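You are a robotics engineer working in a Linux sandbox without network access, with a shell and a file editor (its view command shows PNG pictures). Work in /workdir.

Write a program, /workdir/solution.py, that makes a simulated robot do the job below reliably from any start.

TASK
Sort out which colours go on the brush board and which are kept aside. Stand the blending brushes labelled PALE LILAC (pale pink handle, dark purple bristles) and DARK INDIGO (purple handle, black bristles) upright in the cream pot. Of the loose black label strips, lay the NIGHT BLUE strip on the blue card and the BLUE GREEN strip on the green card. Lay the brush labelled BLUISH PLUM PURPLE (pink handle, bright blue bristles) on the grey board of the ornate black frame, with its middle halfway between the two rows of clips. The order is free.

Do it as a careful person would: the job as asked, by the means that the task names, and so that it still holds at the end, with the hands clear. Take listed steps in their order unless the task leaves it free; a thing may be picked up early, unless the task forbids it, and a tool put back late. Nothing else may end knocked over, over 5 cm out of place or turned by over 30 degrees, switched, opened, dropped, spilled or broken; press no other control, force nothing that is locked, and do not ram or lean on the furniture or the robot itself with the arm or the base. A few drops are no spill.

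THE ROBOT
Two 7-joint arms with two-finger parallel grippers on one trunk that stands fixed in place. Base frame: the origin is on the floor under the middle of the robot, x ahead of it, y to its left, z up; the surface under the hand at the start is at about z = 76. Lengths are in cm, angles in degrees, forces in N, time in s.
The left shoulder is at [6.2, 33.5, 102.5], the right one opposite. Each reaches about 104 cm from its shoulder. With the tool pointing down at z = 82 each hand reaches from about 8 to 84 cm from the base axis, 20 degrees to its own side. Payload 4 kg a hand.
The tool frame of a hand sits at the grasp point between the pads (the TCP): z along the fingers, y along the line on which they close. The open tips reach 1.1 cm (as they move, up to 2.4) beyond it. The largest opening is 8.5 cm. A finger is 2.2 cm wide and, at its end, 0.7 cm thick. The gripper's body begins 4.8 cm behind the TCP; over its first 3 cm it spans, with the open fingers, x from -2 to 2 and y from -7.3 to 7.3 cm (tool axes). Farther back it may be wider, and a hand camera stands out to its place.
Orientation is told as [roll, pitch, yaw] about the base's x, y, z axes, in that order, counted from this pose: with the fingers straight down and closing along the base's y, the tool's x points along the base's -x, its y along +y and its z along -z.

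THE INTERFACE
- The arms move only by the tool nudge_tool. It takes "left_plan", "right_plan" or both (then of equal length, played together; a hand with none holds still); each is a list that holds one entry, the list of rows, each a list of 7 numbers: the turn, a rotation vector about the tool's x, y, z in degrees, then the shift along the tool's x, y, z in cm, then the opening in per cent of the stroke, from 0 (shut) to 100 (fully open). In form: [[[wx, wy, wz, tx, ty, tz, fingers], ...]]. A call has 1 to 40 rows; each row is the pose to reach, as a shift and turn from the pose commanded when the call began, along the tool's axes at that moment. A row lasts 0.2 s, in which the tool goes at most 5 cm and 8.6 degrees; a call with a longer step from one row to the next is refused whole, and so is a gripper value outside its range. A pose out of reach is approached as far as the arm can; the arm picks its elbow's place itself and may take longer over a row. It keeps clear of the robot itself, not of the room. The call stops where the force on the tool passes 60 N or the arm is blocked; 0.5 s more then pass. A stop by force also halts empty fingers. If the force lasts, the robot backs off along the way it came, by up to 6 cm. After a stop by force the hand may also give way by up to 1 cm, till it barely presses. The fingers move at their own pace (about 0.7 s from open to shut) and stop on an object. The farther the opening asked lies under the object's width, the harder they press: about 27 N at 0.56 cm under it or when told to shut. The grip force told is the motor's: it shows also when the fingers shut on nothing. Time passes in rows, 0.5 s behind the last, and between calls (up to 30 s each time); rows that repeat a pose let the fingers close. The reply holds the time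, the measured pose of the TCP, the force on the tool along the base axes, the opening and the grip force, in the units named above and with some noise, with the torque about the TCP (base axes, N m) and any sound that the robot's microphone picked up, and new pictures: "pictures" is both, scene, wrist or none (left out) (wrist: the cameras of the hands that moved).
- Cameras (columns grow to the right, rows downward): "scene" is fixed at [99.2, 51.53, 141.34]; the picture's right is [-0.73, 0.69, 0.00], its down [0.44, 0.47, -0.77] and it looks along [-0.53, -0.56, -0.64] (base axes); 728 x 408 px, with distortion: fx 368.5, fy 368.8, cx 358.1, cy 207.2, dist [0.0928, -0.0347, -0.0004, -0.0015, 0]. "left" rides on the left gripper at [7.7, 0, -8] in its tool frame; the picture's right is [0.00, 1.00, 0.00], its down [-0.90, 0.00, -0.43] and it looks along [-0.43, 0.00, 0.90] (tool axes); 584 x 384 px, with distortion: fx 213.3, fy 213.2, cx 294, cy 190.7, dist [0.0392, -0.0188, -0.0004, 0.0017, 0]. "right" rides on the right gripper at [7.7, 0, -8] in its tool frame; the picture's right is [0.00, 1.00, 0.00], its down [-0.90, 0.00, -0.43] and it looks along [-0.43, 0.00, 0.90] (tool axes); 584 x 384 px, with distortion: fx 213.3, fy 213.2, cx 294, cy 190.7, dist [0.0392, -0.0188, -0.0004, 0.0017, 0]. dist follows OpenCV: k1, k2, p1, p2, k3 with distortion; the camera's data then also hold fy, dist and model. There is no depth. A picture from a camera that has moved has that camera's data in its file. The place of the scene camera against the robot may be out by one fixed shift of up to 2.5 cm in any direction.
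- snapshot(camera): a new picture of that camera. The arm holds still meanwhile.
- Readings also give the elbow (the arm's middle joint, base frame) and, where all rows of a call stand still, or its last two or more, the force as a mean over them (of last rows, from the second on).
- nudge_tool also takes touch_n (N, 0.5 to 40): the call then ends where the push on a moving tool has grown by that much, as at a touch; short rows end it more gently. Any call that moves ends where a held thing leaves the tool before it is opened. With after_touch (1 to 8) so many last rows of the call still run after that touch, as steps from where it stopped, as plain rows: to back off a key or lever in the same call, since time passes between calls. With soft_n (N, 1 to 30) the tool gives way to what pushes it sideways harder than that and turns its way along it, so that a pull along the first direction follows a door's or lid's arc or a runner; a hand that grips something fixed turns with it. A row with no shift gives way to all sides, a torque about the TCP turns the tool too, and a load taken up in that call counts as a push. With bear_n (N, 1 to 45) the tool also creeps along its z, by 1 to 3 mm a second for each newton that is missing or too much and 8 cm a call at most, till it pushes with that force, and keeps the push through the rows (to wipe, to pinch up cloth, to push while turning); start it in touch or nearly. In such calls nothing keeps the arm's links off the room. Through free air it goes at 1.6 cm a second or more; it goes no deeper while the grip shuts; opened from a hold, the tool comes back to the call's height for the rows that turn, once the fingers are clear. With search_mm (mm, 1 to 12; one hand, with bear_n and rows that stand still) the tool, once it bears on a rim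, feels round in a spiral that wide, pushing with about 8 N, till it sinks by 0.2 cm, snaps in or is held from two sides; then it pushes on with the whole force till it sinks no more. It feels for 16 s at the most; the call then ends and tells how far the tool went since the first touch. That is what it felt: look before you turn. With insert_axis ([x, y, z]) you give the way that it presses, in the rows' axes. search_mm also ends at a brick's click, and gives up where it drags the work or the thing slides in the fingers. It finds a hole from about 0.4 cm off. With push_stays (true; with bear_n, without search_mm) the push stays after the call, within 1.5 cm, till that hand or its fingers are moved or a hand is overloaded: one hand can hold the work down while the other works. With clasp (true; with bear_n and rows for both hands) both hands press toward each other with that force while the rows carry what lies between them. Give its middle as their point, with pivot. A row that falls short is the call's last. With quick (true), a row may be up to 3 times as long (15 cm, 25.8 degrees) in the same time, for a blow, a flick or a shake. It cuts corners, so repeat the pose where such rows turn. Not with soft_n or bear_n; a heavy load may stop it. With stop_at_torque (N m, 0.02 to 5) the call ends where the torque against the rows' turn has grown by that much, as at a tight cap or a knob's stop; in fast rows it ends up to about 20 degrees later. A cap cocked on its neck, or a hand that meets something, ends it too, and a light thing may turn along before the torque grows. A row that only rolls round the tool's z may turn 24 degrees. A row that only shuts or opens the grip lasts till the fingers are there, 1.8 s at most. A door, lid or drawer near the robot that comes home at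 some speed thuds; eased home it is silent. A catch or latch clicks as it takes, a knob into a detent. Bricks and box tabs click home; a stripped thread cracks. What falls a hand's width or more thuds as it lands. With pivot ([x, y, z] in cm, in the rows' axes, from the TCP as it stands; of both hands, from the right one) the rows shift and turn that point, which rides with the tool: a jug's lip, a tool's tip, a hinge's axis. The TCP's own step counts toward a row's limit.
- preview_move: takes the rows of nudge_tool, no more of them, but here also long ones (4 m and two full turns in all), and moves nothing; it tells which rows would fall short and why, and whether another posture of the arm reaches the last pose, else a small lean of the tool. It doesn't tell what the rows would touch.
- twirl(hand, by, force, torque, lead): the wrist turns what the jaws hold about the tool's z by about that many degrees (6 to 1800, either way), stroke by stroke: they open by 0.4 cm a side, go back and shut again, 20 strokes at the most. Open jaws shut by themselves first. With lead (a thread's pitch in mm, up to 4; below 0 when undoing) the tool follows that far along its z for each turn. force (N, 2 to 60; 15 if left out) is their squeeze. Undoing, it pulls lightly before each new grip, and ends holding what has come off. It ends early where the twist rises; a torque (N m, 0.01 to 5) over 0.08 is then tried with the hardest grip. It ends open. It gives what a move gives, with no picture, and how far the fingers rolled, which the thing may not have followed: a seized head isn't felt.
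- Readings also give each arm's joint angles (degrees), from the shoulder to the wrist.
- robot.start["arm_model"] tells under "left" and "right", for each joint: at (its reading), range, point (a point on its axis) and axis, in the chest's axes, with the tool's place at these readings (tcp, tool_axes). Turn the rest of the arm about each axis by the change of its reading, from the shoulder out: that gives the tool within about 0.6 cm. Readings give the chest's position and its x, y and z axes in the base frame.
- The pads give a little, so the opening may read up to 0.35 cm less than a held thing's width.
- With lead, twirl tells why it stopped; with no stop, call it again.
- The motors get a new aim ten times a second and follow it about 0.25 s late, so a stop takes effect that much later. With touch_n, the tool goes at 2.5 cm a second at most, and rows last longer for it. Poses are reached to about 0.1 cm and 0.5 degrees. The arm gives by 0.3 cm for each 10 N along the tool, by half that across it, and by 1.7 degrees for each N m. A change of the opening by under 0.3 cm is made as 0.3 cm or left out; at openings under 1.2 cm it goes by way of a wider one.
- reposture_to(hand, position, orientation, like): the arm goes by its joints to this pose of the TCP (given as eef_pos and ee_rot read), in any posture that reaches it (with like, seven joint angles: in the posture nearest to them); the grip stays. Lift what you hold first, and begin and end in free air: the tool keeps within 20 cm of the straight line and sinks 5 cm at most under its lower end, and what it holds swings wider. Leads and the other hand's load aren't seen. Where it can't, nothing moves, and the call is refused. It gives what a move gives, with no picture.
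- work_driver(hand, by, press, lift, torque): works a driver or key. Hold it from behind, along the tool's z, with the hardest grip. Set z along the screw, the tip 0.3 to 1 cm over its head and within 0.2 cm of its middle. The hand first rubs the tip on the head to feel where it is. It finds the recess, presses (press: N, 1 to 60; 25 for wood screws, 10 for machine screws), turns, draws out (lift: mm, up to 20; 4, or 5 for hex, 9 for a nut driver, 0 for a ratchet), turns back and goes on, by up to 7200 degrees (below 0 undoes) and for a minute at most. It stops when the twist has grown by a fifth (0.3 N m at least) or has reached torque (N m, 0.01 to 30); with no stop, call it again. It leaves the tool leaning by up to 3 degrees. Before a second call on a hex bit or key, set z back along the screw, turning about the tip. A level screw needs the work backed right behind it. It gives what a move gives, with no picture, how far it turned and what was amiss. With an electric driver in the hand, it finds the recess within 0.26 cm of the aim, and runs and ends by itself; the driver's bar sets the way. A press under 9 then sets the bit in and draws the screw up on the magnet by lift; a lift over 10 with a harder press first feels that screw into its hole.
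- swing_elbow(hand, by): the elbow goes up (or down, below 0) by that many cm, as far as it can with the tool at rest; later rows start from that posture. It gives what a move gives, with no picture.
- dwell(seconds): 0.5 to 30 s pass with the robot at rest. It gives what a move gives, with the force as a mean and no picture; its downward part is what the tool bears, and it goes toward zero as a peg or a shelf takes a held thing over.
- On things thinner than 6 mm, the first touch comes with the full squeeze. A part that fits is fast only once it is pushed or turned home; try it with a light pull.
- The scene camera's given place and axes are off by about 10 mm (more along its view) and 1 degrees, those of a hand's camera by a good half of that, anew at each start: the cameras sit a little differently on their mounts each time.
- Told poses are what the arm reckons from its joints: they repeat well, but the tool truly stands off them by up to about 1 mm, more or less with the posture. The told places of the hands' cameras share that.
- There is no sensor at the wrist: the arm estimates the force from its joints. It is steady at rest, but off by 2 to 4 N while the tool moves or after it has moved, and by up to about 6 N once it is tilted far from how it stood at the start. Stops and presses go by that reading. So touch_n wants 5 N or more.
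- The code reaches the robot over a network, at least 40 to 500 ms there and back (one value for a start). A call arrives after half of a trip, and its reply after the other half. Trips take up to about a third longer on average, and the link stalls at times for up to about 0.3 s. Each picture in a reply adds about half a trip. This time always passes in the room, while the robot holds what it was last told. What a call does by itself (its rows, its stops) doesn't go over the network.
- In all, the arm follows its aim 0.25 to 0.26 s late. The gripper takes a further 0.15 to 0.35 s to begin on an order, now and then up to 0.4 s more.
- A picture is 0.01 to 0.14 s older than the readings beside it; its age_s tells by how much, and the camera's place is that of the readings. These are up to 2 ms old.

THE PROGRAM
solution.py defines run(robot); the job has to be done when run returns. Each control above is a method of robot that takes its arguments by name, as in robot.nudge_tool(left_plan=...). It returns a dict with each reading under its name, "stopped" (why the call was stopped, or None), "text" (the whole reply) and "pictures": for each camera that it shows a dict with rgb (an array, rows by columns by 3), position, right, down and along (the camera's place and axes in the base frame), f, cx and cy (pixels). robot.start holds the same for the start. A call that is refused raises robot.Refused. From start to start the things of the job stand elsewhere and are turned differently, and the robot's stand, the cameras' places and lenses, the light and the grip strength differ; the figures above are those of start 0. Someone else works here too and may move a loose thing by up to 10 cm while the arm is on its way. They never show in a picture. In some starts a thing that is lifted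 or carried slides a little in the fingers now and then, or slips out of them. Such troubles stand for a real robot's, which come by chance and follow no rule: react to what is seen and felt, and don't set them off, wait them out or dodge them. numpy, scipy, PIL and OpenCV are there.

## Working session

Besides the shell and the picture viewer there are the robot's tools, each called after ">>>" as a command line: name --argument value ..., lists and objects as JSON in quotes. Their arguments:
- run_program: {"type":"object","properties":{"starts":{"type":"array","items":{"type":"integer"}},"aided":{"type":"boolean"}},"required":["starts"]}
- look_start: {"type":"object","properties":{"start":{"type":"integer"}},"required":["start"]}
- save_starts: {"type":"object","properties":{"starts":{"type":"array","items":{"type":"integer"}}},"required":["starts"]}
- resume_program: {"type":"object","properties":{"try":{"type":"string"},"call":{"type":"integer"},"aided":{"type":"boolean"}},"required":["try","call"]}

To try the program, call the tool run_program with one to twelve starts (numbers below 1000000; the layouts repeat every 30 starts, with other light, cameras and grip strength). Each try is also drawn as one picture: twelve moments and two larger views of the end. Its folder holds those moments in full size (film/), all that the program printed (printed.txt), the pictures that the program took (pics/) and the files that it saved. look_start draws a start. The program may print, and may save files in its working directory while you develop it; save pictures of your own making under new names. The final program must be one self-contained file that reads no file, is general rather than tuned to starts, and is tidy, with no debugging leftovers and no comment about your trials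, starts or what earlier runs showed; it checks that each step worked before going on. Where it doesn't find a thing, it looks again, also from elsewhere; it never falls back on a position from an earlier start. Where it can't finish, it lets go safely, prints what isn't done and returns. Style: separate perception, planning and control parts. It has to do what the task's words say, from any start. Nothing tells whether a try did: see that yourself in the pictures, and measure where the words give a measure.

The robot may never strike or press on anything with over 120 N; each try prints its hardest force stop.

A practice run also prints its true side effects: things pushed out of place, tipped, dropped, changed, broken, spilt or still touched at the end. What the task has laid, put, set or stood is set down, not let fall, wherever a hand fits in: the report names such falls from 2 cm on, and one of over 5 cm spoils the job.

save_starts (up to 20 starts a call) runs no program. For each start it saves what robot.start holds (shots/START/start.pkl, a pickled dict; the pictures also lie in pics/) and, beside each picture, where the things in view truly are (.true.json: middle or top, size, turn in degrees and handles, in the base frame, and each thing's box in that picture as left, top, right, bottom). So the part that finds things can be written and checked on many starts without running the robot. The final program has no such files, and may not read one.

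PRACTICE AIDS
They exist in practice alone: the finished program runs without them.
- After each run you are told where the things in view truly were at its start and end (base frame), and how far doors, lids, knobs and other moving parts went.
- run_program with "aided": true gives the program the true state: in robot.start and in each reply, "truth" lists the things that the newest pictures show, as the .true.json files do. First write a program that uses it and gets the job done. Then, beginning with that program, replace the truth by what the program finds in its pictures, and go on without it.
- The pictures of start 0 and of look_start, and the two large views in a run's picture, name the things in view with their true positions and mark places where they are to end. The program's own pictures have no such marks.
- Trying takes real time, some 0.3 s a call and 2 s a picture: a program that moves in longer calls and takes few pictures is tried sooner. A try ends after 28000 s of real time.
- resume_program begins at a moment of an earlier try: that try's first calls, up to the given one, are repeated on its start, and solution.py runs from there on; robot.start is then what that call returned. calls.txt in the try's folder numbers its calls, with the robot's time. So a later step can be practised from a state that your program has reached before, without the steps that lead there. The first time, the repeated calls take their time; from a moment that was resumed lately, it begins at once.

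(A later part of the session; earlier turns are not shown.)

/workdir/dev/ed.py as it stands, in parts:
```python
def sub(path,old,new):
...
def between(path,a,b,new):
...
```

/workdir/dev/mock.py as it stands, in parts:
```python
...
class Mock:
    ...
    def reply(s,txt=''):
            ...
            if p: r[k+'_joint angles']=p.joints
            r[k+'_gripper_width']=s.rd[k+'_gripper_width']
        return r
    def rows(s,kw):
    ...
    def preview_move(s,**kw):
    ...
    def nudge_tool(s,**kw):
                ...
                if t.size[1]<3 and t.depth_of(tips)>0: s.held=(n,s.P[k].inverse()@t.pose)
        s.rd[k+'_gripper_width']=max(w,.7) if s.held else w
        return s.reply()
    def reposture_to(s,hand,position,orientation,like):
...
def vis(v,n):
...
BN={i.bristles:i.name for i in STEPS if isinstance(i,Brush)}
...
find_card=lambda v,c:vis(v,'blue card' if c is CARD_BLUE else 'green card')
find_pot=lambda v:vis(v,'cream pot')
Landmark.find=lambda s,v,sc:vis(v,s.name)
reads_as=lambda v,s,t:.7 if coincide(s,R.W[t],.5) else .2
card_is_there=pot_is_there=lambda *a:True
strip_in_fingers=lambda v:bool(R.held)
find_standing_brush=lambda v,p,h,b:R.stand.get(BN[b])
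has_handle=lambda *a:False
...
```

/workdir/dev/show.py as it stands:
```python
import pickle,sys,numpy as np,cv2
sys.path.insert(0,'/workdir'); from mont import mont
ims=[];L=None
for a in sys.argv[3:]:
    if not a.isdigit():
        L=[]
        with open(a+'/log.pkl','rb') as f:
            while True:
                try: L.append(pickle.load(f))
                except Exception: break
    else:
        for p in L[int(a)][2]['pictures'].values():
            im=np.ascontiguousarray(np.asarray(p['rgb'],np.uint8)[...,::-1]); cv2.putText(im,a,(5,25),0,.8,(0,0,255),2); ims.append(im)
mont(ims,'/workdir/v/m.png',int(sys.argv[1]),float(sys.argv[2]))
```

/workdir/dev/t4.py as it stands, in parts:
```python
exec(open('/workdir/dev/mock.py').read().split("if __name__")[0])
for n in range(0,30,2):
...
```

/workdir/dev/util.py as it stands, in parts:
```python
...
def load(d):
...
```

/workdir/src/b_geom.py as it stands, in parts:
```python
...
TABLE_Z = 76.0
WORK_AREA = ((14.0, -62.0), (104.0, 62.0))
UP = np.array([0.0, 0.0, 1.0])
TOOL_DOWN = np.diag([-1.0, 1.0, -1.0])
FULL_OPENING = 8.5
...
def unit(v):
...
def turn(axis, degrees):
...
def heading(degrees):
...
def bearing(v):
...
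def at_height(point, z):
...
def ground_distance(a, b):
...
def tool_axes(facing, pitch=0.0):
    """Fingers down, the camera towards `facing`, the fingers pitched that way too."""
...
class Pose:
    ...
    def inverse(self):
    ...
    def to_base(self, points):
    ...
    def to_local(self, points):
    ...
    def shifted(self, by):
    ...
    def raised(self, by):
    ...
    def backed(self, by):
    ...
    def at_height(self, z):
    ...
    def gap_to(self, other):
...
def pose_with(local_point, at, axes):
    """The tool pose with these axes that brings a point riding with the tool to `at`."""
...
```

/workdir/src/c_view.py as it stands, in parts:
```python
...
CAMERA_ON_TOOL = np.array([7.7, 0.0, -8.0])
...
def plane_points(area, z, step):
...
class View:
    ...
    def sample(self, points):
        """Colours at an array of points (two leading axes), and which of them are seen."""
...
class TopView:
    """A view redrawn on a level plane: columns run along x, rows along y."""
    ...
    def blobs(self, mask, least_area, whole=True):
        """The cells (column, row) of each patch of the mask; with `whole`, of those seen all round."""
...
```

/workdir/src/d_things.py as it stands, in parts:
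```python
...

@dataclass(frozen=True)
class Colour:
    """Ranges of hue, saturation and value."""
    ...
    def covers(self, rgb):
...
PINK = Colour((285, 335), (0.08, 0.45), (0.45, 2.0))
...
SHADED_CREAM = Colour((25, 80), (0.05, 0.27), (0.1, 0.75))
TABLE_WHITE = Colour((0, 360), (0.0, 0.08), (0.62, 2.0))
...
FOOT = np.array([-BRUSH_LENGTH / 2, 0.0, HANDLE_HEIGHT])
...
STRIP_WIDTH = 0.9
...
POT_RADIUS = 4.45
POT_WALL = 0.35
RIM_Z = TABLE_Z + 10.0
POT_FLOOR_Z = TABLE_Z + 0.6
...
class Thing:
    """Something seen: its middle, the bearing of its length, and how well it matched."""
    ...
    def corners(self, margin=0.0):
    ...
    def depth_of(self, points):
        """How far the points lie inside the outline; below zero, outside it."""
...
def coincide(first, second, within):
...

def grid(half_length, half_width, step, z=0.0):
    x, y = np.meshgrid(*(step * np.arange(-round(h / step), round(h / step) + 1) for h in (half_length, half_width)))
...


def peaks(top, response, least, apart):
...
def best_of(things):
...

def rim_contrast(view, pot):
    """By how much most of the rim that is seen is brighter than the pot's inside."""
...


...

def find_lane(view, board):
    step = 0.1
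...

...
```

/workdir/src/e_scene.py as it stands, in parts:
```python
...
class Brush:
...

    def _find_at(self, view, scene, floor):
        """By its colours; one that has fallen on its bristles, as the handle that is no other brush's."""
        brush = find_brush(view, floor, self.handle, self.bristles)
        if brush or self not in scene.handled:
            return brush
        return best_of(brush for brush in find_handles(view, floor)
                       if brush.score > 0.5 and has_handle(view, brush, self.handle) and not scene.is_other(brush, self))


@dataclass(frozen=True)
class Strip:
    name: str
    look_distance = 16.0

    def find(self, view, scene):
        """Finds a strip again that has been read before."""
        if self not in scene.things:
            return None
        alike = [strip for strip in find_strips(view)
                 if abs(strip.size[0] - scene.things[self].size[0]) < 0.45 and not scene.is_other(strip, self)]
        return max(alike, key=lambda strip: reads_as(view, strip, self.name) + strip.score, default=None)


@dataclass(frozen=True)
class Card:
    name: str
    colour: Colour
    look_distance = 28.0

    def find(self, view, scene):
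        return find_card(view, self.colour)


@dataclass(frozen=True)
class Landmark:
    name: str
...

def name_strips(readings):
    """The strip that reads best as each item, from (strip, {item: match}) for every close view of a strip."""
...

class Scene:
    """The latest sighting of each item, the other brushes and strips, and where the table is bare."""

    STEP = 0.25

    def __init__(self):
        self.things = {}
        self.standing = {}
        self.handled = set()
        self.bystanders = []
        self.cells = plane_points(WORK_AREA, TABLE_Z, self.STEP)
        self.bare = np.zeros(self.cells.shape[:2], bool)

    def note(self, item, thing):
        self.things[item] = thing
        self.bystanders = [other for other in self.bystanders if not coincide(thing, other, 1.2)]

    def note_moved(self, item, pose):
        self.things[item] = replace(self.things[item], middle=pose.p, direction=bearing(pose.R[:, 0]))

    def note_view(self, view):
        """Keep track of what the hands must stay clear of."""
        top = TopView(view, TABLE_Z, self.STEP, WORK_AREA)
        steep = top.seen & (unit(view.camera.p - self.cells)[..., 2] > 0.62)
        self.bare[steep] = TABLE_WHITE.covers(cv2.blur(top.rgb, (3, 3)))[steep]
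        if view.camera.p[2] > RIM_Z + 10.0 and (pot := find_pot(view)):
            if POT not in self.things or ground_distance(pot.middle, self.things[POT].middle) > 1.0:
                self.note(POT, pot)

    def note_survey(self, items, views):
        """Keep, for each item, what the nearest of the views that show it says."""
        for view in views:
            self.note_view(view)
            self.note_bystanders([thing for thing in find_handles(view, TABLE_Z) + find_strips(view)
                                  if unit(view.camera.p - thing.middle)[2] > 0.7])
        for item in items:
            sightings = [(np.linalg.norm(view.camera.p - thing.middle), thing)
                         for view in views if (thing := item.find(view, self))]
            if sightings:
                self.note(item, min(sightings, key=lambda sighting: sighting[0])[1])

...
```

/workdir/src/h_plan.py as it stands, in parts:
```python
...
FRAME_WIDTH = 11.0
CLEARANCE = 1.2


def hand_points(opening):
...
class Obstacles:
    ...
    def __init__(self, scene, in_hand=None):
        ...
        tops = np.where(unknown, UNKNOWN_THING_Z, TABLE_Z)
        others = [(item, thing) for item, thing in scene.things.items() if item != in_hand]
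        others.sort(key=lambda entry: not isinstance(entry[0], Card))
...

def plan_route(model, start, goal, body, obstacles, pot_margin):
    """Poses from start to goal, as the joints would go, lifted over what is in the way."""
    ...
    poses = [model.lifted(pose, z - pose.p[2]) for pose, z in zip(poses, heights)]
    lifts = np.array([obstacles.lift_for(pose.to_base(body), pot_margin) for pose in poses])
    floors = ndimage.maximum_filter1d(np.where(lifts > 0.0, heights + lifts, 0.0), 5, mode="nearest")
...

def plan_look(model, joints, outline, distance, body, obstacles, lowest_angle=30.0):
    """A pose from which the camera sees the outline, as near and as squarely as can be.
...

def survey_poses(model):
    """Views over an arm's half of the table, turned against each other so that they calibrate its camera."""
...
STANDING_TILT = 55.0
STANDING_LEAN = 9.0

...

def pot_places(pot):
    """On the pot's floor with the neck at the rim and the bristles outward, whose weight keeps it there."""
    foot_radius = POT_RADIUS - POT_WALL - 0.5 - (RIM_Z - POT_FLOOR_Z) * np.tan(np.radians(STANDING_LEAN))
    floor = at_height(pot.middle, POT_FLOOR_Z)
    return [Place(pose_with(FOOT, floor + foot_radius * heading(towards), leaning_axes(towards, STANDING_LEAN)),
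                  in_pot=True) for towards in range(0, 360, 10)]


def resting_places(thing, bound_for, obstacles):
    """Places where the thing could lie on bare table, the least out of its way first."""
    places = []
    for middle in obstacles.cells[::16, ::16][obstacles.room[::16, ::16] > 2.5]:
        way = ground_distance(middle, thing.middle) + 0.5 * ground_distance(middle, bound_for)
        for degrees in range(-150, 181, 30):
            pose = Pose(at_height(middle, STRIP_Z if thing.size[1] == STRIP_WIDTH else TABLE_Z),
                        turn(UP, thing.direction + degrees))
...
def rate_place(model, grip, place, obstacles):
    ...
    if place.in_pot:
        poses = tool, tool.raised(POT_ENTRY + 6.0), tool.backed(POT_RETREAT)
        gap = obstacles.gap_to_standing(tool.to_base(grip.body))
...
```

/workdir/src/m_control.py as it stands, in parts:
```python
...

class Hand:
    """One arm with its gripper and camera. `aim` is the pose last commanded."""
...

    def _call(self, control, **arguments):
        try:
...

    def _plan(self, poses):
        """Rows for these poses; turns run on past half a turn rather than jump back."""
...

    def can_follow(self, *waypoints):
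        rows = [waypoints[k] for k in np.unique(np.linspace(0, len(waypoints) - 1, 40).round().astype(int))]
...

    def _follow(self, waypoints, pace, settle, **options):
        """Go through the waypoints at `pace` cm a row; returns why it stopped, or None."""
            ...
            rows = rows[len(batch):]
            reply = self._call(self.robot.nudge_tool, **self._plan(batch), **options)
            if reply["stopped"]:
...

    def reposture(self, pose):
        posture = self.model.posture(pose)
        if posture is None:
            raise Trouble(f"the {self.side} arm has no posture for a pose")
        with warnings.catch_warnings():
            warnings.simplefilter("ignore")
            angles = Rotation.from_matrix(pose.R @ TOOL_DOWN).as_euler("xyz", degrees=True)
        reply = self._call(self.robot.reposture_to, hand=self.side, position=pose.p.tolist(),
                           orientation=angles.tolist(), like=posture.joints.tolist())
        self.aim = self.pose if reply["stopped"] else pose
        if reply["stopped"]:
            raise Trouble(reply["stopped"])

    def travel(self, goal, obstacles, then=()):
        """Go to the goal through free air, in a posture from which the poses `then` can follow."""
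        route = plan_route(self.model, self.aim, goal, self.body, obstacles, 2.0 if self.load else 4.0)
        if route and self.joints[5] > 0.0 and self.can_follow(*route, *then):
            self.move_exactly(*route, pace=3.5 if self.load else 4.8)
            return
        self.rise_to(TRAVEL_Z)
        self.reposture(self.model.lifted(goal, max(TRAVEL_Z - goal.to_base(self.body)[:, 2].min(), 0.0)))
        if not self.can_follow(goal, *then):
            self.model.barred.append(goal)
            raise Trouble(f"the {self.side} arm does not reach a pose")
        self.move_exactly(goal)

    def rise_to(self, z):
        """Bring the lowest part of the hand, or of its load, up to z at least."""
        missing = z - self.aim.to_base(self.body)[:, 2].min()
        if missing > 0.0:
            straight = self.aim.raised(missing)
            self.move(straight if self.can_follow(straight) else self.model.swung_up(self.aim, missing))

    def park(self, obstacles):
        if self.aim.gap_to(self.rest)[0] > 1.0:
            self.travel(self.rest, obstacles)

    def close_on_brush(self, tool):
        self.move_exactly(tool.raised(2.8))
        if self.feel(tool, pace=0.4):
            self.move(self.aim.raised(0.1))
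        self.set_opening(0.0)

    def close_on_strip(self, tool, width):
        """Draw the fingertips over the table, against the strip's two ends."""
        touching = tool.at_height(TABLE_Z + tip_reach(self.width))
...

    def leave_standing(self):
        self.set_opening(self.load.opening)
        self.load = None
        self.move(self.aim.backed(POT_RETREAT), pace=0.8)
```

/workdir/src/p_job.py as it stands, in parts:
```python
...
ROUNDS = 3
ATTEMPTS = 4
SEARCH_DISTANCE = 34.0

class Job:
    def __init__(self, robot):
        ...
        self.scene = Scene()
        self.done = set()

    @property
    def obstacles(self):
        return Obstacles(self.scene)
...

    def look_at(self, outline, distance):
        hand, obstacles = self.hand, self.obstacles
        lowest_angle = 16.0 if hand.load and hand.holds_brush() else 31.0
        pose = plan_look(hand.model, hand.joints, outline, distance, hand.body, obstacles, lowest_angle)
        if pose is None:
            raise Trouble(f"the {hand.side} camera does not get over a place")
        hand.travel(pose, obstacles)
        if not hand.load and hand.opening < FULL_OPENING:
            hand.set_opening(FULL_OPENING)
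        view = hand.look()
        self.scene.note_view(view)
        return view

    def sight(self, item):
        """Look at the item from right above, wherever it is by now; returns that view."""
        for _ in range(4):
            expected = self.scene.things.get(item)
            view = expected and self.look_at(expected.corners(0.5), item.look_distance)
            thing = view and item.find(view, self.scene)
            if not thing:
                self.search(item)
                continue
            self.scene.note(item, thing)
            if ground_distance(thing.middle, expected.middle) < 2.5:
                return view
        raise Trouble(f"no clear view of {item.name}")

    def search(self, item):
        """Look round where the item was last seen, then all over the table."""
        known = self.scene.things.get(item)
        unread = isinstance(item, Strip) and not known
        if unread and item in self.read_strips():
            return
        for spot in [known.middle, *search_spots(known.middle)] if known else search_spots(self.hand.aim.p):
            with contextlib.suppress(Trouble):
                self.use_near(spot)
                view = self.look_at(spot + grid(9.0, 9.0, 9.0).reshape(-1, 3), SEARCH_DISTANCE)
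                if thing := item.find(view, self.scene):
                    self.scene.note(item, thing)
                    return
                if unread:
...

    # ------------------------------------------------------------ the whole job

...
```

View /workdir/v/m.png

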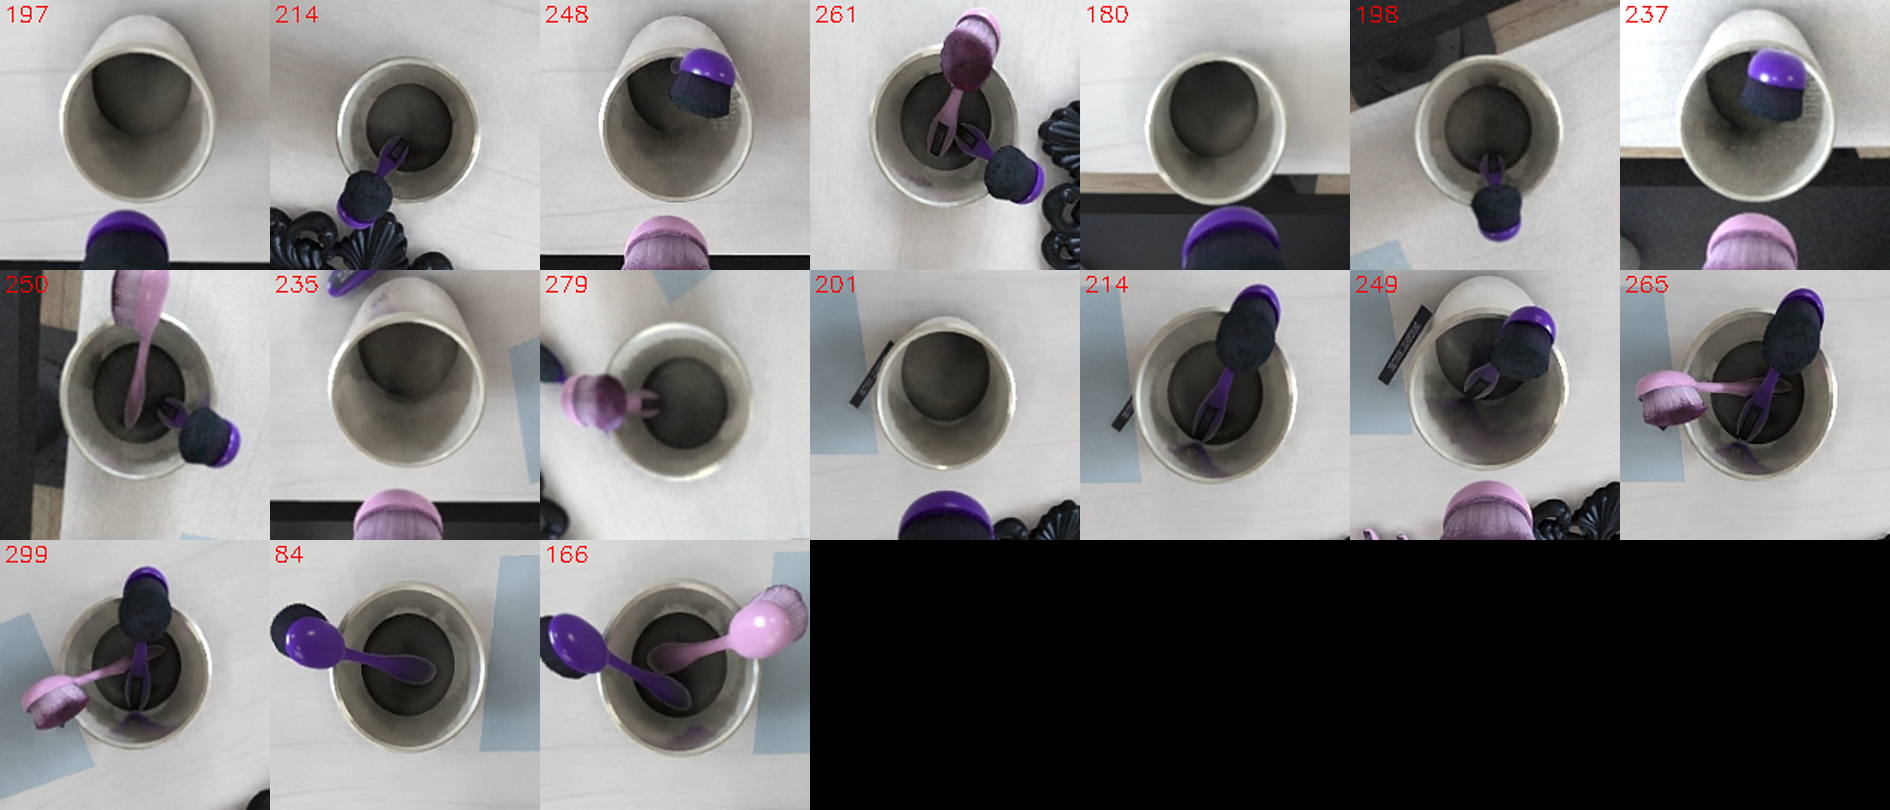

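```bash
cd /workdir && for r in 016_start25 017_start0; do python3 dev/lg.py runs/$r | grep "snap [lr]" | tr '\n' ' '; echo; done
```

```text
10 snap right 14 snap right 34 snap left 38 snap left 46 snap left 51 snap left 84 snap left 95 snap right 99 snap right 115 snap right 119 snap right 128 snap right 133 snap right 166 snap right 
10 snap right 14 snap right 30 snap right 34 snap right 41 snap right 
```

```bash
cd /workdir && python3 dev/show.py 3 1.0 runs/016_start25 46 51 119 128 133 runs/017_start0 41
```

```text
(no output)
```

View /workdir/v/m.png

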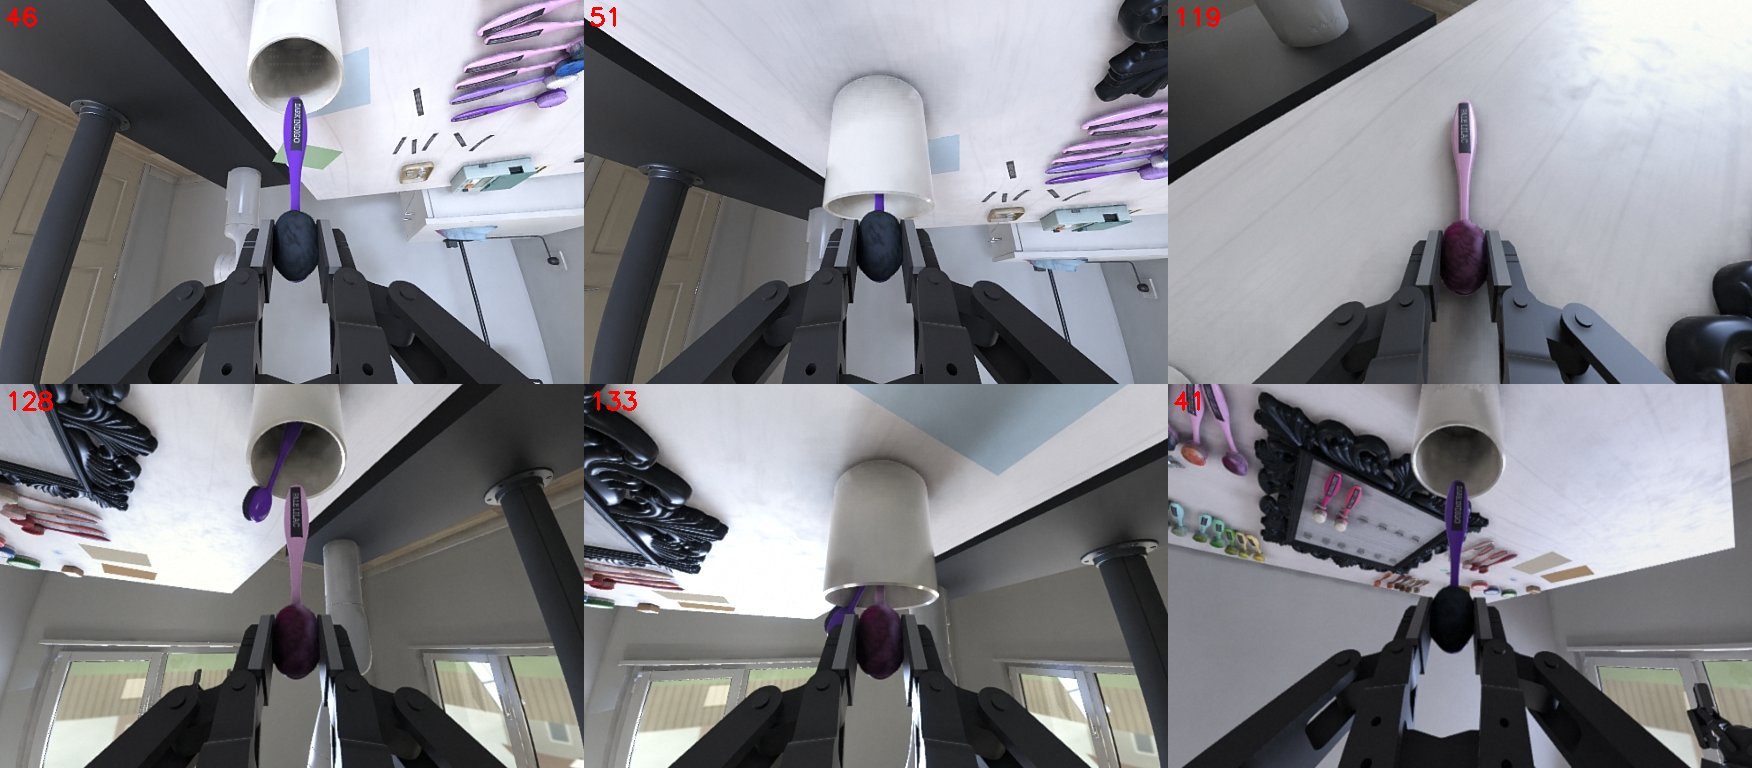

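```bash
cd /workdir && python3 - <<'E'
exec(open('dev/ed.py').read())
# ---------- perception
between('src/d_things.py','def rim_contrast','def find_lane','''def fit_rim(view, pot):
    """The pot fitted to the inner edge of its rim; the score is the share of the edge that fits."""
    ring = np.array([heading(angle) for angle in range(0, 360, 4)])
    radii = POT_RADIUS - POT_WALL + np.arange(-0.7, 0.7, 0.025)
    colours, seen = view.sample(pot.middle + radii[:, None, None] * ring)
    slopes = ndimage.gaussian_filter1d(colours.mean(axis=2), 3, axis=0, order=1, mode="nearest") / 0.025
    edges, sharp = radii[slopes.argmax(axis=0)], (slopes.max(axis=0) > 0.3) & seen.all(axis=0)

    def misses(x):
        return np.r_[(ring[:, :2] @ x[:2] + POT_RADIUS - POT_WALL + x[2] - edges)[sharp], x[2]]

    x = np.zeros(3)
    for scale in (0.2, 0.04):
        x = optimize.least_squares(misses, x, loss="cauchy", f_scale=scale).x
    return replace(pot, middle=pot.middle + x * [1, 1, 0], score=np.sum(np.abs(misses(x)) < 0.1) / len(ring))


@functools.lru_cache(maxsize=None)
def find_pot(view):
    """The pot, with the middle of its rim."""
    top = TopView(view, RIM_Z, 0.15)
    cream = np.float32(SHADED_CREAM.covers(cv2.GaussianBlur(top.rgb, (0, 0), 1.5)) & top.seen)
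    radius = np.linalg.norm(grid(5.0, 5.0, top.step), axis=2) - (POT_RADIUS - POT_WALL)
    filled = cv2.filter2D(cream, -1, np.float32(radius < 0) / np.sum(radius < 0))
    edged = cv2.filter2D(top.grey, -1, balanced(np.abs(radius - 0.17) < 0.17, np.abs(radius + 0.25) < 0.2))
    rough = [Thing(top.points[cell], 0.0, (2 * POT_RADIUS,) * 2)
             for cell in peaks(top, edged * (filled > 0.25), 0.06, 1.0)[:4]]
    pot = best_of(fit_rim(view, pot) for pot in rough)
    return pot if pot and pot.score > 0.55 else None


def leaning_axes(towards, lean):
    """Axes of a brush on its foot that leans the way its bristles face."""
    return turn(UP, towards + 180.0) @ turn([0, 1, 0], -90.0 - lean)


def standing_pose(pot, towards, lean):
    """The pose of a brush that stands on the pot's floor with its neck at the rim."""
    foot_radius = POT_RADIUS - POT_WALL - 0.55 - (RIM_Z - POT_FLOOR_Z) * np.tan(np.radians(lean))
    foot = at_height(pot.middle, POT_FLOOR_Z) + foot_radius * heading(towards)
    return pose_with(FOOT, foot, leaning_axes(towards, lean))


def find_standing_brush(view, pot, handle):
    """The rough pose of a brush whose handle comes up from inside the pot and over its rim, or None."""
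    top = TopView(view, RIM_Z, 0.1, (pot.middle[:2] - 9.0, pot.middle[:2] + 9.0))
    shaded = replace(handle, saturation=(0.17, 1.0), value=(0.1, 2.0))
    for cells in sorted(top.blobs(shaded.covers(cv2.blur(top.rgb, (3, 3))), 2.0, whole=False), key=len, reverse=True):
        offsets = top.to_base(cells) - pot.middle
        radii = np.linalg.norm(offsets, axis=1)
        if np.sum(radii < POT_RADIUS - 0.7) * top.step ** 2 > 0.6 and radii.max() > POT_RADIUS - POT_WALL:
            towards = bearing(offsets[radii > radii.max() - 2.0].mean(axis=0))
            foot = np.percentile(offsets @ heading(towards), 1)
            return standing_pose(pot, towards, np.interp(foot, [-1.7, 1.7], [32.0, 5.0]))
    return None


''')
between('src/e_scene.py','    def _find_at(self','@dataclass(frozen=True)\nclass Card','''    def _find_at(self, view, scene, floor):
        """By its colours; one that has fallen on its bristles, as the handle that is no other brush's."""
        brush = find_brush(view, floor, self.handle, self.bristles)
        if brush or self not in scene.handled:
            return brush
        return best_of(brush for brush in find_handles(view, floor)
                       if brush.score > 0.5 and has_handle(view, brush, self.handle) and not scene.is_other(brush, self))

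    def is_there(self, view, scene):
        return brush_is_there(view, scene.things[self], self.bristles)


@dataclass(frozen=True)
class Strip:
    name: str
    look_distance = 15.0

    def find(self, view, scene):
        """Only where it is known to lie: anywhere else it has to be read first."""
        known = scene.things.get(self)
        return known and best_of(strip for strip in find_strips(view)
                                 if coincide(strip, known, 1.4) and abs(strip.size[0] - known.size[0]) < 0.5)

    def is_there(self, view, scene):
        strip = self.find(view, scene)
        return bool(strip) and coincide(strip, scene.things[self], 0.7)


''')
sub('src/e_scene.py','''        return find_card(view, self.colour)
''','''        return find_card(view, self.colour)

    def is_there(self, view, scene):
        return card_is_there(view, scene.things[self], self.colour)
''')
between('src/e_scene.py','def name_strips',None,'''class Scene:
    """The latest sighting of each item, the other brushes and strips, and where the table is bare."""

    STEP = 0.25

    def __init__(self):
        self.things = {}
        self.standing = {}
        self.handled = set()
        self.bystanders = []
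        self.unread = []
        self.readings = []
        self.cells = plane_points(WORK_AREA, TABLE_Z, self.STEP)
        self.bare = np.zeros(self.cells.shape[:2], bool)

    def note(self, item, thing):
        if item is POT and POT in self.things:
            shift = thing.middle - self.things[POT].middle
            self.standing = {brush: pose.shifted(shift) for brush, pose in self.standing.items()}
        self.things[item] = thing
        self.bystanders = [other for other in self.bystanders if not is_same(thing, other)]

    def note_moved(self, item, pose):
        thing = self.things[item]
        self.things[item] = replace(thing, middle=at_height(pose.p, thing.middle[2]), direction=bearing(pose.R[:, 0]))

    def note_view(self, view):
        """Keep track of what the hands must stay clear of."""
        if view.camera.p[2] > RIM_Z + 10.0 and (pot := find_pot(view)):
            if POT not in self.things or ground_distance(pot.middle, self.things[POT].middle) > 1.0:
                self.note(POT, pot)
        top, rays = TopView(view, TABLE_Z, self.STEP, WORK_AREA), unit(view.camera.p - self.cells)
        shown = top.seen & (rays[..., 2] > 0.62)
        for height in np.linspace(0.0, RIM_Z - TABLE_Z, 4) if POT in self.things else ():
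            passing = self.cells + rays * height / rays[..., 2:] - self.things[POT].middle
            shown &= np.linalg.norm(passing[..., :2], axis=-1) > POT_RADIUS + 0.8
        self.bare[shown] = TABLE_WHITE.covers(cv2.blur(top.rgb, (3, 3)))[shown]

    def note_survey(self, items, views):
        """Keep, for each item, what the nearest of the views that show it says."""
        for view in views:
            self.note_view(view)
            self.note_bystanders(view, find_handles(view, TABLE_Z) + find_strips(view))
        for item in items:
            sightings = [(np.linalg.norm(view.camera.p - thing.middle), thing)
                         for view in views if (thing := item.find(view, self))]
            if sightings:
                self.note(item, min(sightings, key=lambda sighting: sighting[0])[1])

    def note_bystanders(self, view, things):
        new = [thing for thing in distinct(things, 0.0)
               if unit(view.camera.p - thing.middle)[2] > 0.7 and not self.is_other(thing, None)]
        self.bystanders += new
        self.unread += filter(is_strip, new)

    def note_readings(self, view, items):
        self.note_bystanders(view, find_strips(view))
        self.readings += [(strip, {item: reads_as(view, strip, item.name) for item in items})
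                          for strip in find_strips(view) if view.camera.to_local(strip.middle)[2] < LEGIBLE_DEPTH]

    def name_strips(self):
        """Give each missing item the strip that reads best as it, over all close views of that strip."""
        ranked = []
        for strip, matches in self.readings:
            same = [other_matches for other, other_matches in self.readings if is_same(strip, other)]
            ranked += [((matches[item] + np.mean([each[item] for each in same])) / 2, item, strip) for item in matches]
        for match, item, strip in sorted(ranked, key=lambda entry: -entry[0]):
            if match > FAIR_READING and item not in self.things and strip in dict(self.readings):
                self.note(item, strip)
                self.readings = [reading for reading in self.readings if not is_same(strip, reading[0])]

    def is_other(self, thing, item):
        """Whether the thing lies just where something other than the item is known to lie."""
        known = self.bystanders + [other for key, other in self.things.items() if key != item]
        return any(is_same(thing, other) for other in known)


''')
sub('src/d_things.py','''def grid(half_length''','''def is_same(first, second):
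    return first.size[1] == second.size[1] and coincide(first, second, 1.2)


def is_strip(thing):
    return thing.size[1] == STRIP_WIDTH


def grid(half_length''')
# ---------- planning
between('src/h_plan.py','def pot_places','def resting_places','''def pot_places(pot):
    """All but upright, with the bristles outward: their weight keeps the neck against the rim."""
    return [Place(standing_pose(pot, towards, STANDING_LEAN), in_pot=True) for towards in range(0, 360, 10)]


def approach_to(place, grip):
    """The tool's pose above a place; over the pot, with the brush's foot well inside the rim."""
    tool = place.pose @ grip.tool
    if place.in_pot:
        return tool.raised(POT_ENTRY).shifted(-1.8 * heading(bearing(place.pose.R[:, 2])))
    return tool.raised(CARRY)


''')
sub('src/h_plan.py','STANDING_LEAN = 9.0','STANDING_LEAN = 4.5')
sub('src/h_plan.py','poses = tool, tool.raised(POT_ENTRY + 6.0), tool.backed(POT_RETREAT)','poses = tool, approach_to(place, grip), tool.raised(POT_ENTRY + 6.0), tool.backed(POT_RETREAT)')
sub('src/h_plan.py','STRIP_Z if thing.size[1] == STRIP_WIDTH else','STRIP_Z if is_strip(thing) else')
sub('src/h_plan.py','for item, thing in scene.things.items() if item != in_hand]','for item, thing in scene.things.items() if item not in (in_hand, *scene.standing)]')
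sub('src/h_plan.py','def plan_route(model, start, goal, body, obstacles, pot_margin):','def plan_route(model, start, goal, body, obstacles):')
sub('src/h_plan.py','obstacles.lift_for(pose.to_base(body), pot_margin) for pose in poses','obstacles.lift_for(pose.to_base(body), min(shift + 1.0, POT_BERTH)) for pose in poses')
sub('src/h_plan.py','CLEARANCE = 1.2\n','CLEARANCE = 1.2\nPOT_BERTH = 11.0\n')
between('src/h_plan.py','def plan_look','def survey_poses','''def plan_look(model, joints, outline, distance, body, obstacles, tried, lowest_angle):
    """A pose from which the camera sees the outline, as near and as squarely as can be, away from those tried.

    Angles in the picture count from the fingers' direction towards the fingertips.
    """
    for reach in distance * np.array([1.0, 1.15, 1.35, 1.6, 2.0]):
        options = []
        for facing, pitch, aim in itertools.product(range(0, 360, 20), range(-20, 50, 10), (-5, 4, 13)):
            spot = CAMERA_ON_TOOL + reach * turn([0, 1, 0], -aim)[:, 2]
            pose = pose_with(spot, outline.mean(axis=0), tool_axes(facing, pitch))
            rays = pose.to_local(outline) - CAMERA_ON_TOOL
            angles = np.degrees(np.arctan2(-rays[:, 0], rays[:, 2]))
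            if angles.min() < -13.0 or angles.max() > lowest_angle or obstacles.lift_for(pose.to_base(body), 3.5) > 0:
                continue
            if posture := model.posture(pose):
                way = np.abs(posture.joints - joints).max()
                repeats = sum(np.linalg.norm(pose.to_base(CAMERA_ON_TOOL) - camera) < 0.25 * reach for camera in tried)
                options.append((min(posture.ease, 15.0) - 0.8 * abs(pitch - aim) - 0.08 * way - 25.0 * repeats, pose))
        if options:
            return max(options, key=lambda option: option[0])[1]
    return None


''')
# ---------- control
sub('src/m_control.py','''class Hand:''','''class OutOfReach(Trouble):
    """The arm does not get to a pose after all; its model leaves that pose out from now on."""


class Hand:''')
between('src/m_control.py','    def can_follow','    def _follow','''    def preview(self, *waypoints):
        rows = [waypoints[k] for k in np.unique(np.linspace(0, len(waypoints) - 1, 40).round().astype(int))]
        try:
            return self.robot.preview_move(**self._plan(rows))["text"]
        except self.robot.Refused:
            return "would fall short"

    def can_follow(self, *waypoints):
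        return "fall short" not in self.preview(*waypoints)

''')
between('src/m_control.py','    def reposture','    def rise_to','''    def reposture(self, pose):
        """Go to the pose by the joints; tells whether the arm found a way."""
        posture = self.model.posture(pose)
        if posture is None:
            return False
        with warnings.catch_warnings():
            warnings.simplefilter("ignore")
            angles = Rotation.from_matrix(pose.R @ TOOL_DOWN).as_euler("xyz", degrees=True)
        try:
            reply = self.robot.reposture_to(hand=self.side, position=pose.p.tolist(),
                                            orientation=angles.tolist(), like=posture.joints.tolist())
        except self.robot.Refused:
            return False
        self.readings.update(reply)
        self.aim = self.pose if reply["stopped"] else pose
        if reply["stopped"]:
            raise Trouble(reply["stopped"])
        return True

    def travel(self, goal, obstacles, then=()):
        """Go to the goal through free air, in a posture from which the poses `then` can follow."""
        route = plan_route(self.model, self.aim, goal, self.body, obstacles)
        verdict = self.preview(*route, *then) if route and self.joints[5] > 0.0 else "would fall short"
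        if "fall short" in verdict and "no clear posture" not in verdict:
            self.rise_to(TRAVEL_Z)
            if self.reposture(self.model.lifted(goal, max(TRAVEL_Z - goal.to_base(self.body)[:, 2].min(), 0.0))):
                route, verdict = [goal], self.preview(goal, *then)
        if "fall short" in verdict:
            self.model.barred.append(goal)
            raise OutOfReach(f"the {self.side} arm does not reach a pose")
        self.move_exactly(*route, pace=3.5 if self.load else 4.8)

''')
between('src/m_control.py','    def _call(self','    def _plan','''    def _nudge(self, poses, **options):
        try:
            reply = self.robot.nudge_tool(**self._plan(poses), **options)
        except self.robot.Refused as refusal:
            raise Trouble(f"the {self.side} arm refused a move: {refusal}") from refusal
        self.readings.update(reply)
        return reply

''')
sub('src/m_control.py','reply = self._call(self.robot.nudge_tool, **self._plan(batch), **options)','reply = self._nudge(batch, **options)')
between('src/m_control.py','    def park(self','    def close_on_brush','''    def park(self, obstacles):
        if self.aim.gap_to(self.rest)[0] > 1.0:
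            self.model.barred = [pose for pose in self.model.barred if pose is not self.rest]
            self.travel(self.rest, obstacles)

    def pause(self):
        self.readings.update(self.robot.dwell(seconds=1.0))

    def is_gripping(self):
        return self.width > 0.25 and self.readings[self.side + "_finger_force"] > 5.0

''')
between('src/m_control.py','    def leave_standing',None,'''    def leave_standing(self):
        """Ease the grip before opening: a sudden release may kick the brush's foot away."""
        self.move(self.aim.raised(0.08))
        self.set_opening(self.width + 0.12)
        self.set_opening(self.load.opening)
        self.load = None
        self.move(self.aim.backed(POT_RETREAT), pace=0.8)

    def let_go_below(self):
        """Lower the load on to whatever is under it and let it go there."""
        self.feel(self.aim.raised(TABLE_Z - self.aim.to_base(self.body)[:, 2].min()), pace=0.5)
        self.set_opening(min(self.width + 1.5, FULL_OPENING))
        self.load = None
        self.rise_to(TRAVEL_Z)
''')
# ---------- job
between('src/p_job.py','    def look_at(self','    # ------------------------------------------------------------ the whole job','''    def look_at(self, outline, distance):
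        hand, obstacles = self.hand, self.obstacles
        lowest_angle = 20.0 if hand.is_gripping() else 31.0
        for _ in range(TRIES):
            pose = plan_look(hand.model, hand.joints, outline, distance, hand.body, obstacles,
                             self.fruitless, lowest_angle)
            if pose is None:
                break
            with contextlib.suppress(OutOfReach):
                hand.travel(pose, obstacles)
                if not hand.load and hand.opening < FULL_OPENING:
                    hand.set_opening(FULL_OPENING)
                view = hand.look()
                self.scene.note_view(view)
                return view
        raise Trouble(f"the {hand.side} camera does not get over a place")

    def sight(self, item):
        """Look at the item from right above, wherever it is by now; returns that view."""
        misses = 0
        for _ in range(2 * TRIES):
            if item not in self.scene.things or misses == 2:
                self.search(item)
                misses = 0
            expected = self.scene.things[item]
            view = self.look_at(expected.corners(0.5), item.look_distance)
            if thing := item.find(view, self.scene):
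                self.scene.note(item, thing)
                if ground_distance(thing.middle, expected.middle) < 2.5:
                    self.fruitless.clear()
                    return view
            else:
                self.fruitless.append(view.camera.p)
                misses += 1
        raise Trouble(f"no clear view of {item.name}")

    def search(self, item):
        """Look round where the item was last seen, then all over the table."""
        scene = self.scene
        last = scene.things.get(item)
        if isinstance(item, Strip):
            scene.things.pop(item, None)
            if self.read_strips(item):
                return
        for spot in [last.middle, *search_spots(last.middle)] if last else search_spots(self.hand.aim.p):
            with contextlib.suppress(Trouble):
                self.use_near(spot)
                view = self.look_at(spot + grid(8.0, 8.0, 8.0).reshape(-1, 3), SEARCH_DISTANCE)
                if isinstance(item, Strip):
                    scene.note_bystanders(view, find_strips(view))
                    if self.read_strips(item):
                        return
                elif thing := item.find(view, scene):
                    scene.note(item, thing)
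                    return
                self.fruitless.append(view.camera.p)
        scene.unread = list(filter(is_strip, scene.bystanders))
        if not (isinstance(item, Strip) and self.read_strips(item)):
            raise Trouble(f"{item.name} is nowhere to be seen")

    def read_strips(self, wanted):
        """Read the unread strips from close by; tells whether the wanted one is known then."""
        unread = self.scene.unread
        while unread:
            unread.sort(key=lambda strip: ground_distance(strip.middle, self.hand.aim.p))
            nearest = unread.pop(0)
            with contextlib.suppress(Trouble):
                self.use_near(nearest.middle)
                view = self.look_at(nearest.corners(0.4), READING_DISTANCE)
                self.scene.note_readings(view, [item for item in STEPS if isinstance(item, Strip)])
                self.fruitless.append(view.camera.p)
        self.scene.name_strips()
        if wanted in self.scene.things:
            self.fruitless.clear()
        return wanted in self.scene.things

    def sight_goal(self, goal):
        """Find a goal; with the pot, also the brushes that stand in it."""
        scene = self.scene
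        if goal in scene.things:
            self.use_near(scene.things[goal].middle)
        view = self.sight(goal)
        if goal is POT and not self.hand.load:
            poses = {brush: find_standing_brush(view, scene.things[POT], brush.handle)
                     for brush in scene.handled if STEPS[brush] is POT}
            scene.standing = {brush: pose for brush, pose in poses.items() if pose}
        return view

    def is_in_place(self, item):
        goal, things = STEPS[item], self.scene.things
        if goal is BOARD:
            self.use_near(things[item].middle)
            self.sight(item)
            off_middle = things[BOARD].lane.pose.to_local(things[item].middle)[1]
            return abs(off_middle) < 0.8 and things[BOARD].depth_of(things[item].corners()).min() > 0.0
        view = self.sight_goal(goal)
        if goal is POT:
            return item in self.scene.standing
        if strip := item.find(view, self.scene):
            self.scene.note(item, strip)
        else:
            self.sight(item)
        return things[goal].depth_of(things[item].corners()).min() > 0.2

    def holds(self, item):
        """A strip can't be felt in the grip, so it counts as held till it has been laid down."""
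        return bool(self.hand.load) and (isinstance(item, Strip) or self.hand.is_gripping())

    # ------------------------------------------------------------ handling

    def places_for(self, item):
        goal = STEPS[item]
        thing = self.scene.things[goal]
        return pot_places(thing) if goal is POT else lane_places(thing.lane) if goal is BOARD else card_places(thing)

    def grips_for(self, item, standing=False):
        if isinstance(item, Strip):
            return strip_grips(self.scene.things[item])
        return standing_grips() if standing else laying_grips()

    def plan(self, item, places, models):
        grips = self.grips_for(item, places[0].in_pot)
        return plan_transfer(models, self.scene.things[item].pose, grips, places, Obstacles(self.scene, item))

    def choose_hand(self, item, places):
        """Keep the working hand unless the other one does better."""
        plan = self.plan(item, places, {self.hand.side: self.hand.model})
        if not plan or plan.merit < GOOD_MERIT:
            plan = self.plan(item, places, self.models)
        if not plan:
            raise Trouble(f"no arm can take {item.name} where it has to go")
        self.use(plan.side)

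    def reach_for(self, item, places):
        """Bring a hand over the item, ready for a grip that serves one of the places; returns that grip."""
        doubted = None
        for _ in range(TRIES):
            self.choose_hand(item, places)
            self.sight(item)
            hand, thing = self.hand, self.scene.things[item]
            if plan := self.plan(item, places, {hand.side: hand.model}):
                tool = thing.pose @ plan.grip.tool
                hand.set_opening(plan.grip.opening)
                with contextlib.suppress(OutOfReach):
                    hand.travel(tool.raised(HOVER), self.obstacles, then=[tool])
                    if item.is_there(hand.look(), self.scene) or doubted and coincide(doubted, thing, 0.7):
                        return plan.grip
                    doubted = thing
        raise Trouble(f"the hand did not get over {item.name}")

    def pick_up(self, item, places):
        grip = self.reach_for(item, places)
        hand, tool = self.hand, self.scene.things[item].pose @ grip.tool
        self.scene.handled.add(item)
        if isinstance(item, Brush):
            hand.close_on_brush(tool)
        else:
            hand.close_on_strip(tool, grip.width)
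        if abs(hand.width - grip.width) > 0.6:
            hand.set_opening(grip.opening)
            hand.move(tool.raised(HOVER), pace=1.0)
            raise Trouble(f"the fingers did not close on {item.name} as they should")
        hand.load = grip
        hand.move(tool.raised(CARRY), pace=0.8)
        if isinstance(item, Strip) and item.find(hand.look(), self.scene):
            hand.load = None
        if not self.holds(item):
            raise Trouble(f"{item.name} did not come up with the hand")

    def carry_over(self, item, places):
        """Bring the held item over the best of the places; returns that place."""
        hand, obstacles = self.hand, Obstacles(self.scene, item)
        for _ in range(TRIES):
            _, place = plan_place(hand.model, hand.aim, hand.load, places, obstacles)
            if not place:
                break
            try:
                hand.travel(approach_to(place, hand.load), obstacles, then=[place.pose @ hand.load.tool])
            except OutOfReach:
                places = [other for other in places if other is not place]
                continue
            if not self.holds(item):
                raise Trouble(f"{item.name} slipped out on the way")
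            return place
        raise Trouble(f"the {hand.side} arm does not reach a place for {item.name}")

    def lay(self, item, place):
        self.scene.note_moved(item, place.pose)
        tool = place.pose @ self.hand.load.tool
        if isinstance(item, Brush):
            self.hand.lay_brush(tool)
        else:
            self.hand.lay_strip(tool)

    def lay_on_card(self, strip, card):
        doubted = None
        for _ in range(TRIES):
            place, known = self.carry_over(strip, self.places_for(strip)), self.scene.things[card]
            if card.is_there(self.hand.look(), self.scene) or doubted and coincide(doubted, known, 1.0):
                self.lay(strip, place)
                return
            doubted = known
            self.sight(card)
        raise Trouble(f"the {card.name} does not stay in place")

    def stand_in_pot(self, brush):
        hand, doubted = self.hand, None
        for _ in range(TRIES):
            place, pot = self.carry_over(brush, self.places_for(brush)), self.scene.things[POT]
            seen = find_pot(hand.look()) or doubted
            if seen and ground_distance(seen.middle, pot.middle) < 0.8:
                if hand.lower_into_pot(place.pose @ hand.load.tool):
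                    self.scene.standing[brush] = place.pose
                    self.scene.note_moved(brush, place.pose)
                    hand.leave_standing()
                    return
                hand.rise_to(RIM_Z + 2.5)
            elif seen and seen is not doubted:
                self.scene.note(POT, seen)
                continue
            doubted = pot
            self.sight(POT)
        raise Trouble(f"{brush.name} does not go down into the pot")

    def bring_nearer(self, item, places):
        """Lay the item on bare table, where it can be taken with the grip that its place needs."""
        stage = plan_staging(self.models, self.scene.things[item], self.grips_for(item),
                             self.grips_for(item, places[0].in_pot), places, Obstacles(self.scene, item))
        if not stage:
            raise Trouble(f"no bare spot from which {item.name} could go on")
        self.pick_up(item, [stage])
        self.lay(item, self.carry_over(item, [stage]))

    def carry_out(self, item):
        goal = STEPS[item]
        if item not in self.scene.things:
            self.search(item)
        self.sight_goal(goal)
        if item in self.scene.standing:
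            return
        if item in self.scene.handled:
            self.use_near(self.scene.things[item].middle)
            self.sight(item)
        if not self.plan(item, self.places_for(item), self.models):
            self.bring_nearer(item, self.places_for(item))
        self.pick_up(item, self.places_for(item))
        if goal is POT:
            self.stand_in_pot(item)
        elif goal is BOARD:
            self.lay(item, self.carry_over(item, self.places_for(item)))
        else:
            self.lay_on_card(item, goal)

    def free_hand(self, item):
        """After trouble: lay down what is still held, or note where it was lost."""
        hand = self.hand
        for _ in range(TRIES):
            if not hand.load:
                return
            hand.pause()
            self.scene.note_moved(item, hand.aim @ hand.load.tool.inverse())
            with contextlib.suppress(Trouble):
                if self.holds(item):
                    places = resting_places(self.scene.things[item], hand.aim.p, Obstacles(self.scene, item))
                    self.lay(item, self.carry_over(item, places[:400]))
                hand.load = None
        if hand.load:
            hand.let_go_below()

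''')
sub('src/p_job.py','ATTEMPTS = 4\n','ATTEMPTS = 6\nTRIES = 4\n')
sub('src/p_job.py','''        self.done = set()

''','''        self.done = set()
        self.fruitless = []  # camera places from which a thing was looked for in vain

''')
# mock
sub('dev/mock.py',"card_is_there=pot_is_there=lambda","card_is_there=brush_is_there=lambda")
sub('dev/mock.py',"find_standing_brush=lambda v,p,h,b:R.stand.get(BN[b])","find_standing_brush=lambda v,p,h:R.stand.get('PALE LILAC' if h is PINK else 'DARK INDIGO')")
sub('dev/mock.py',"            r[k+'_gripper_width']=s.rd[k+'_gripper_width']\n","            r[k+'_gripper_width']=s.rd[k+'_gripper_width']; r[k+'_finger_force']=20*(bool(s.held) and s.rd[k+'_gripper_width']<3)\n")
sub('dev/mock.py',"max(w,.7) if s.held else w","max(w,2.5 if (s.P[k]@s.held[1]).to_local(tips)[0]>3.8 else .7) if s.held else w")
sub('dev/mock.py',"find_pot=lambda v:vis(v,'cream pot')","find_pot=lambda v:R.W['cream pot'] if np.mean(v.sample(R.W['cream pot'].corners(-1.3)[None])[1])>.7 else None")
E
python3 dev/ev_pot.py runs/013_start0 runs/014_start{20,8,25} runs/016_start25 2>&1 | tail -30;  export OMP_NUM_THREADS=1; timeout 500 python3 dev/mock.py 0 8 11 25 | cut -c1-300
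```

```text
Traceback (most recent call last):
  File "/workdir/dev/ev_pot.py", line 17, in <module>
    F=[find_standing_brush(v,pot,b.handle,b.bristles) for b in BR]
       ~~~~~~~~~~~~~~~~~~~^^^^^^^^^^^^^^^^^^^^^^^^^^^
TypeError: find_standing_brush() takes 3 positional arguments but 4 were given
0 t=468 snaps=51 cpu=38 l:BLUI>78,19/t16 r:NIGH>33,-11/t0 r:BLUE>36,-30/t0 r:DARK>34,6/t0 r:DARK>38,17/t40/az-160 l:PALE>34,6/t0 r:PALE>43,16/t40/az-50 
8 t=480 snaps=53 cpu=40 l:BLUI>78,29/t8 r:NIGH>33,-1/t0 r:BLUE>36,-30/t0 r:DARK>62,-26/t0 r:DARK>34,13/t40/az-40 l:PALE>42,22/t0 l:PALE>31,12/t40/az-120 DARK INDIGO: no arm can take DARK INDIGO where it has to go
11 t=468 snaps=51 cpu=37 l:BLUI>83,24/t21 r:NIGH>33,-11/t0 r:BLUE>43,-40/t0 r:DARK>46,-6/t0 r:DARK>34,23/t40/az-40 l:PALE>46,6/t7 l:PALE>33,28/t40/az60 
25 t=458 snaps=53 cpu=37 l:BLUI>78,19/t16 r:NIGH>36,-7/t0 r:BLUE>28,-26/t9 r:DARK>42,-30/t0 r:DARK>37,2/t40/az-80 r:PALE>34,18/t0 l:PALE>38,7/t40/az40 DARK INDIGO: no arm can take DARK INDIGO where it has to go
```

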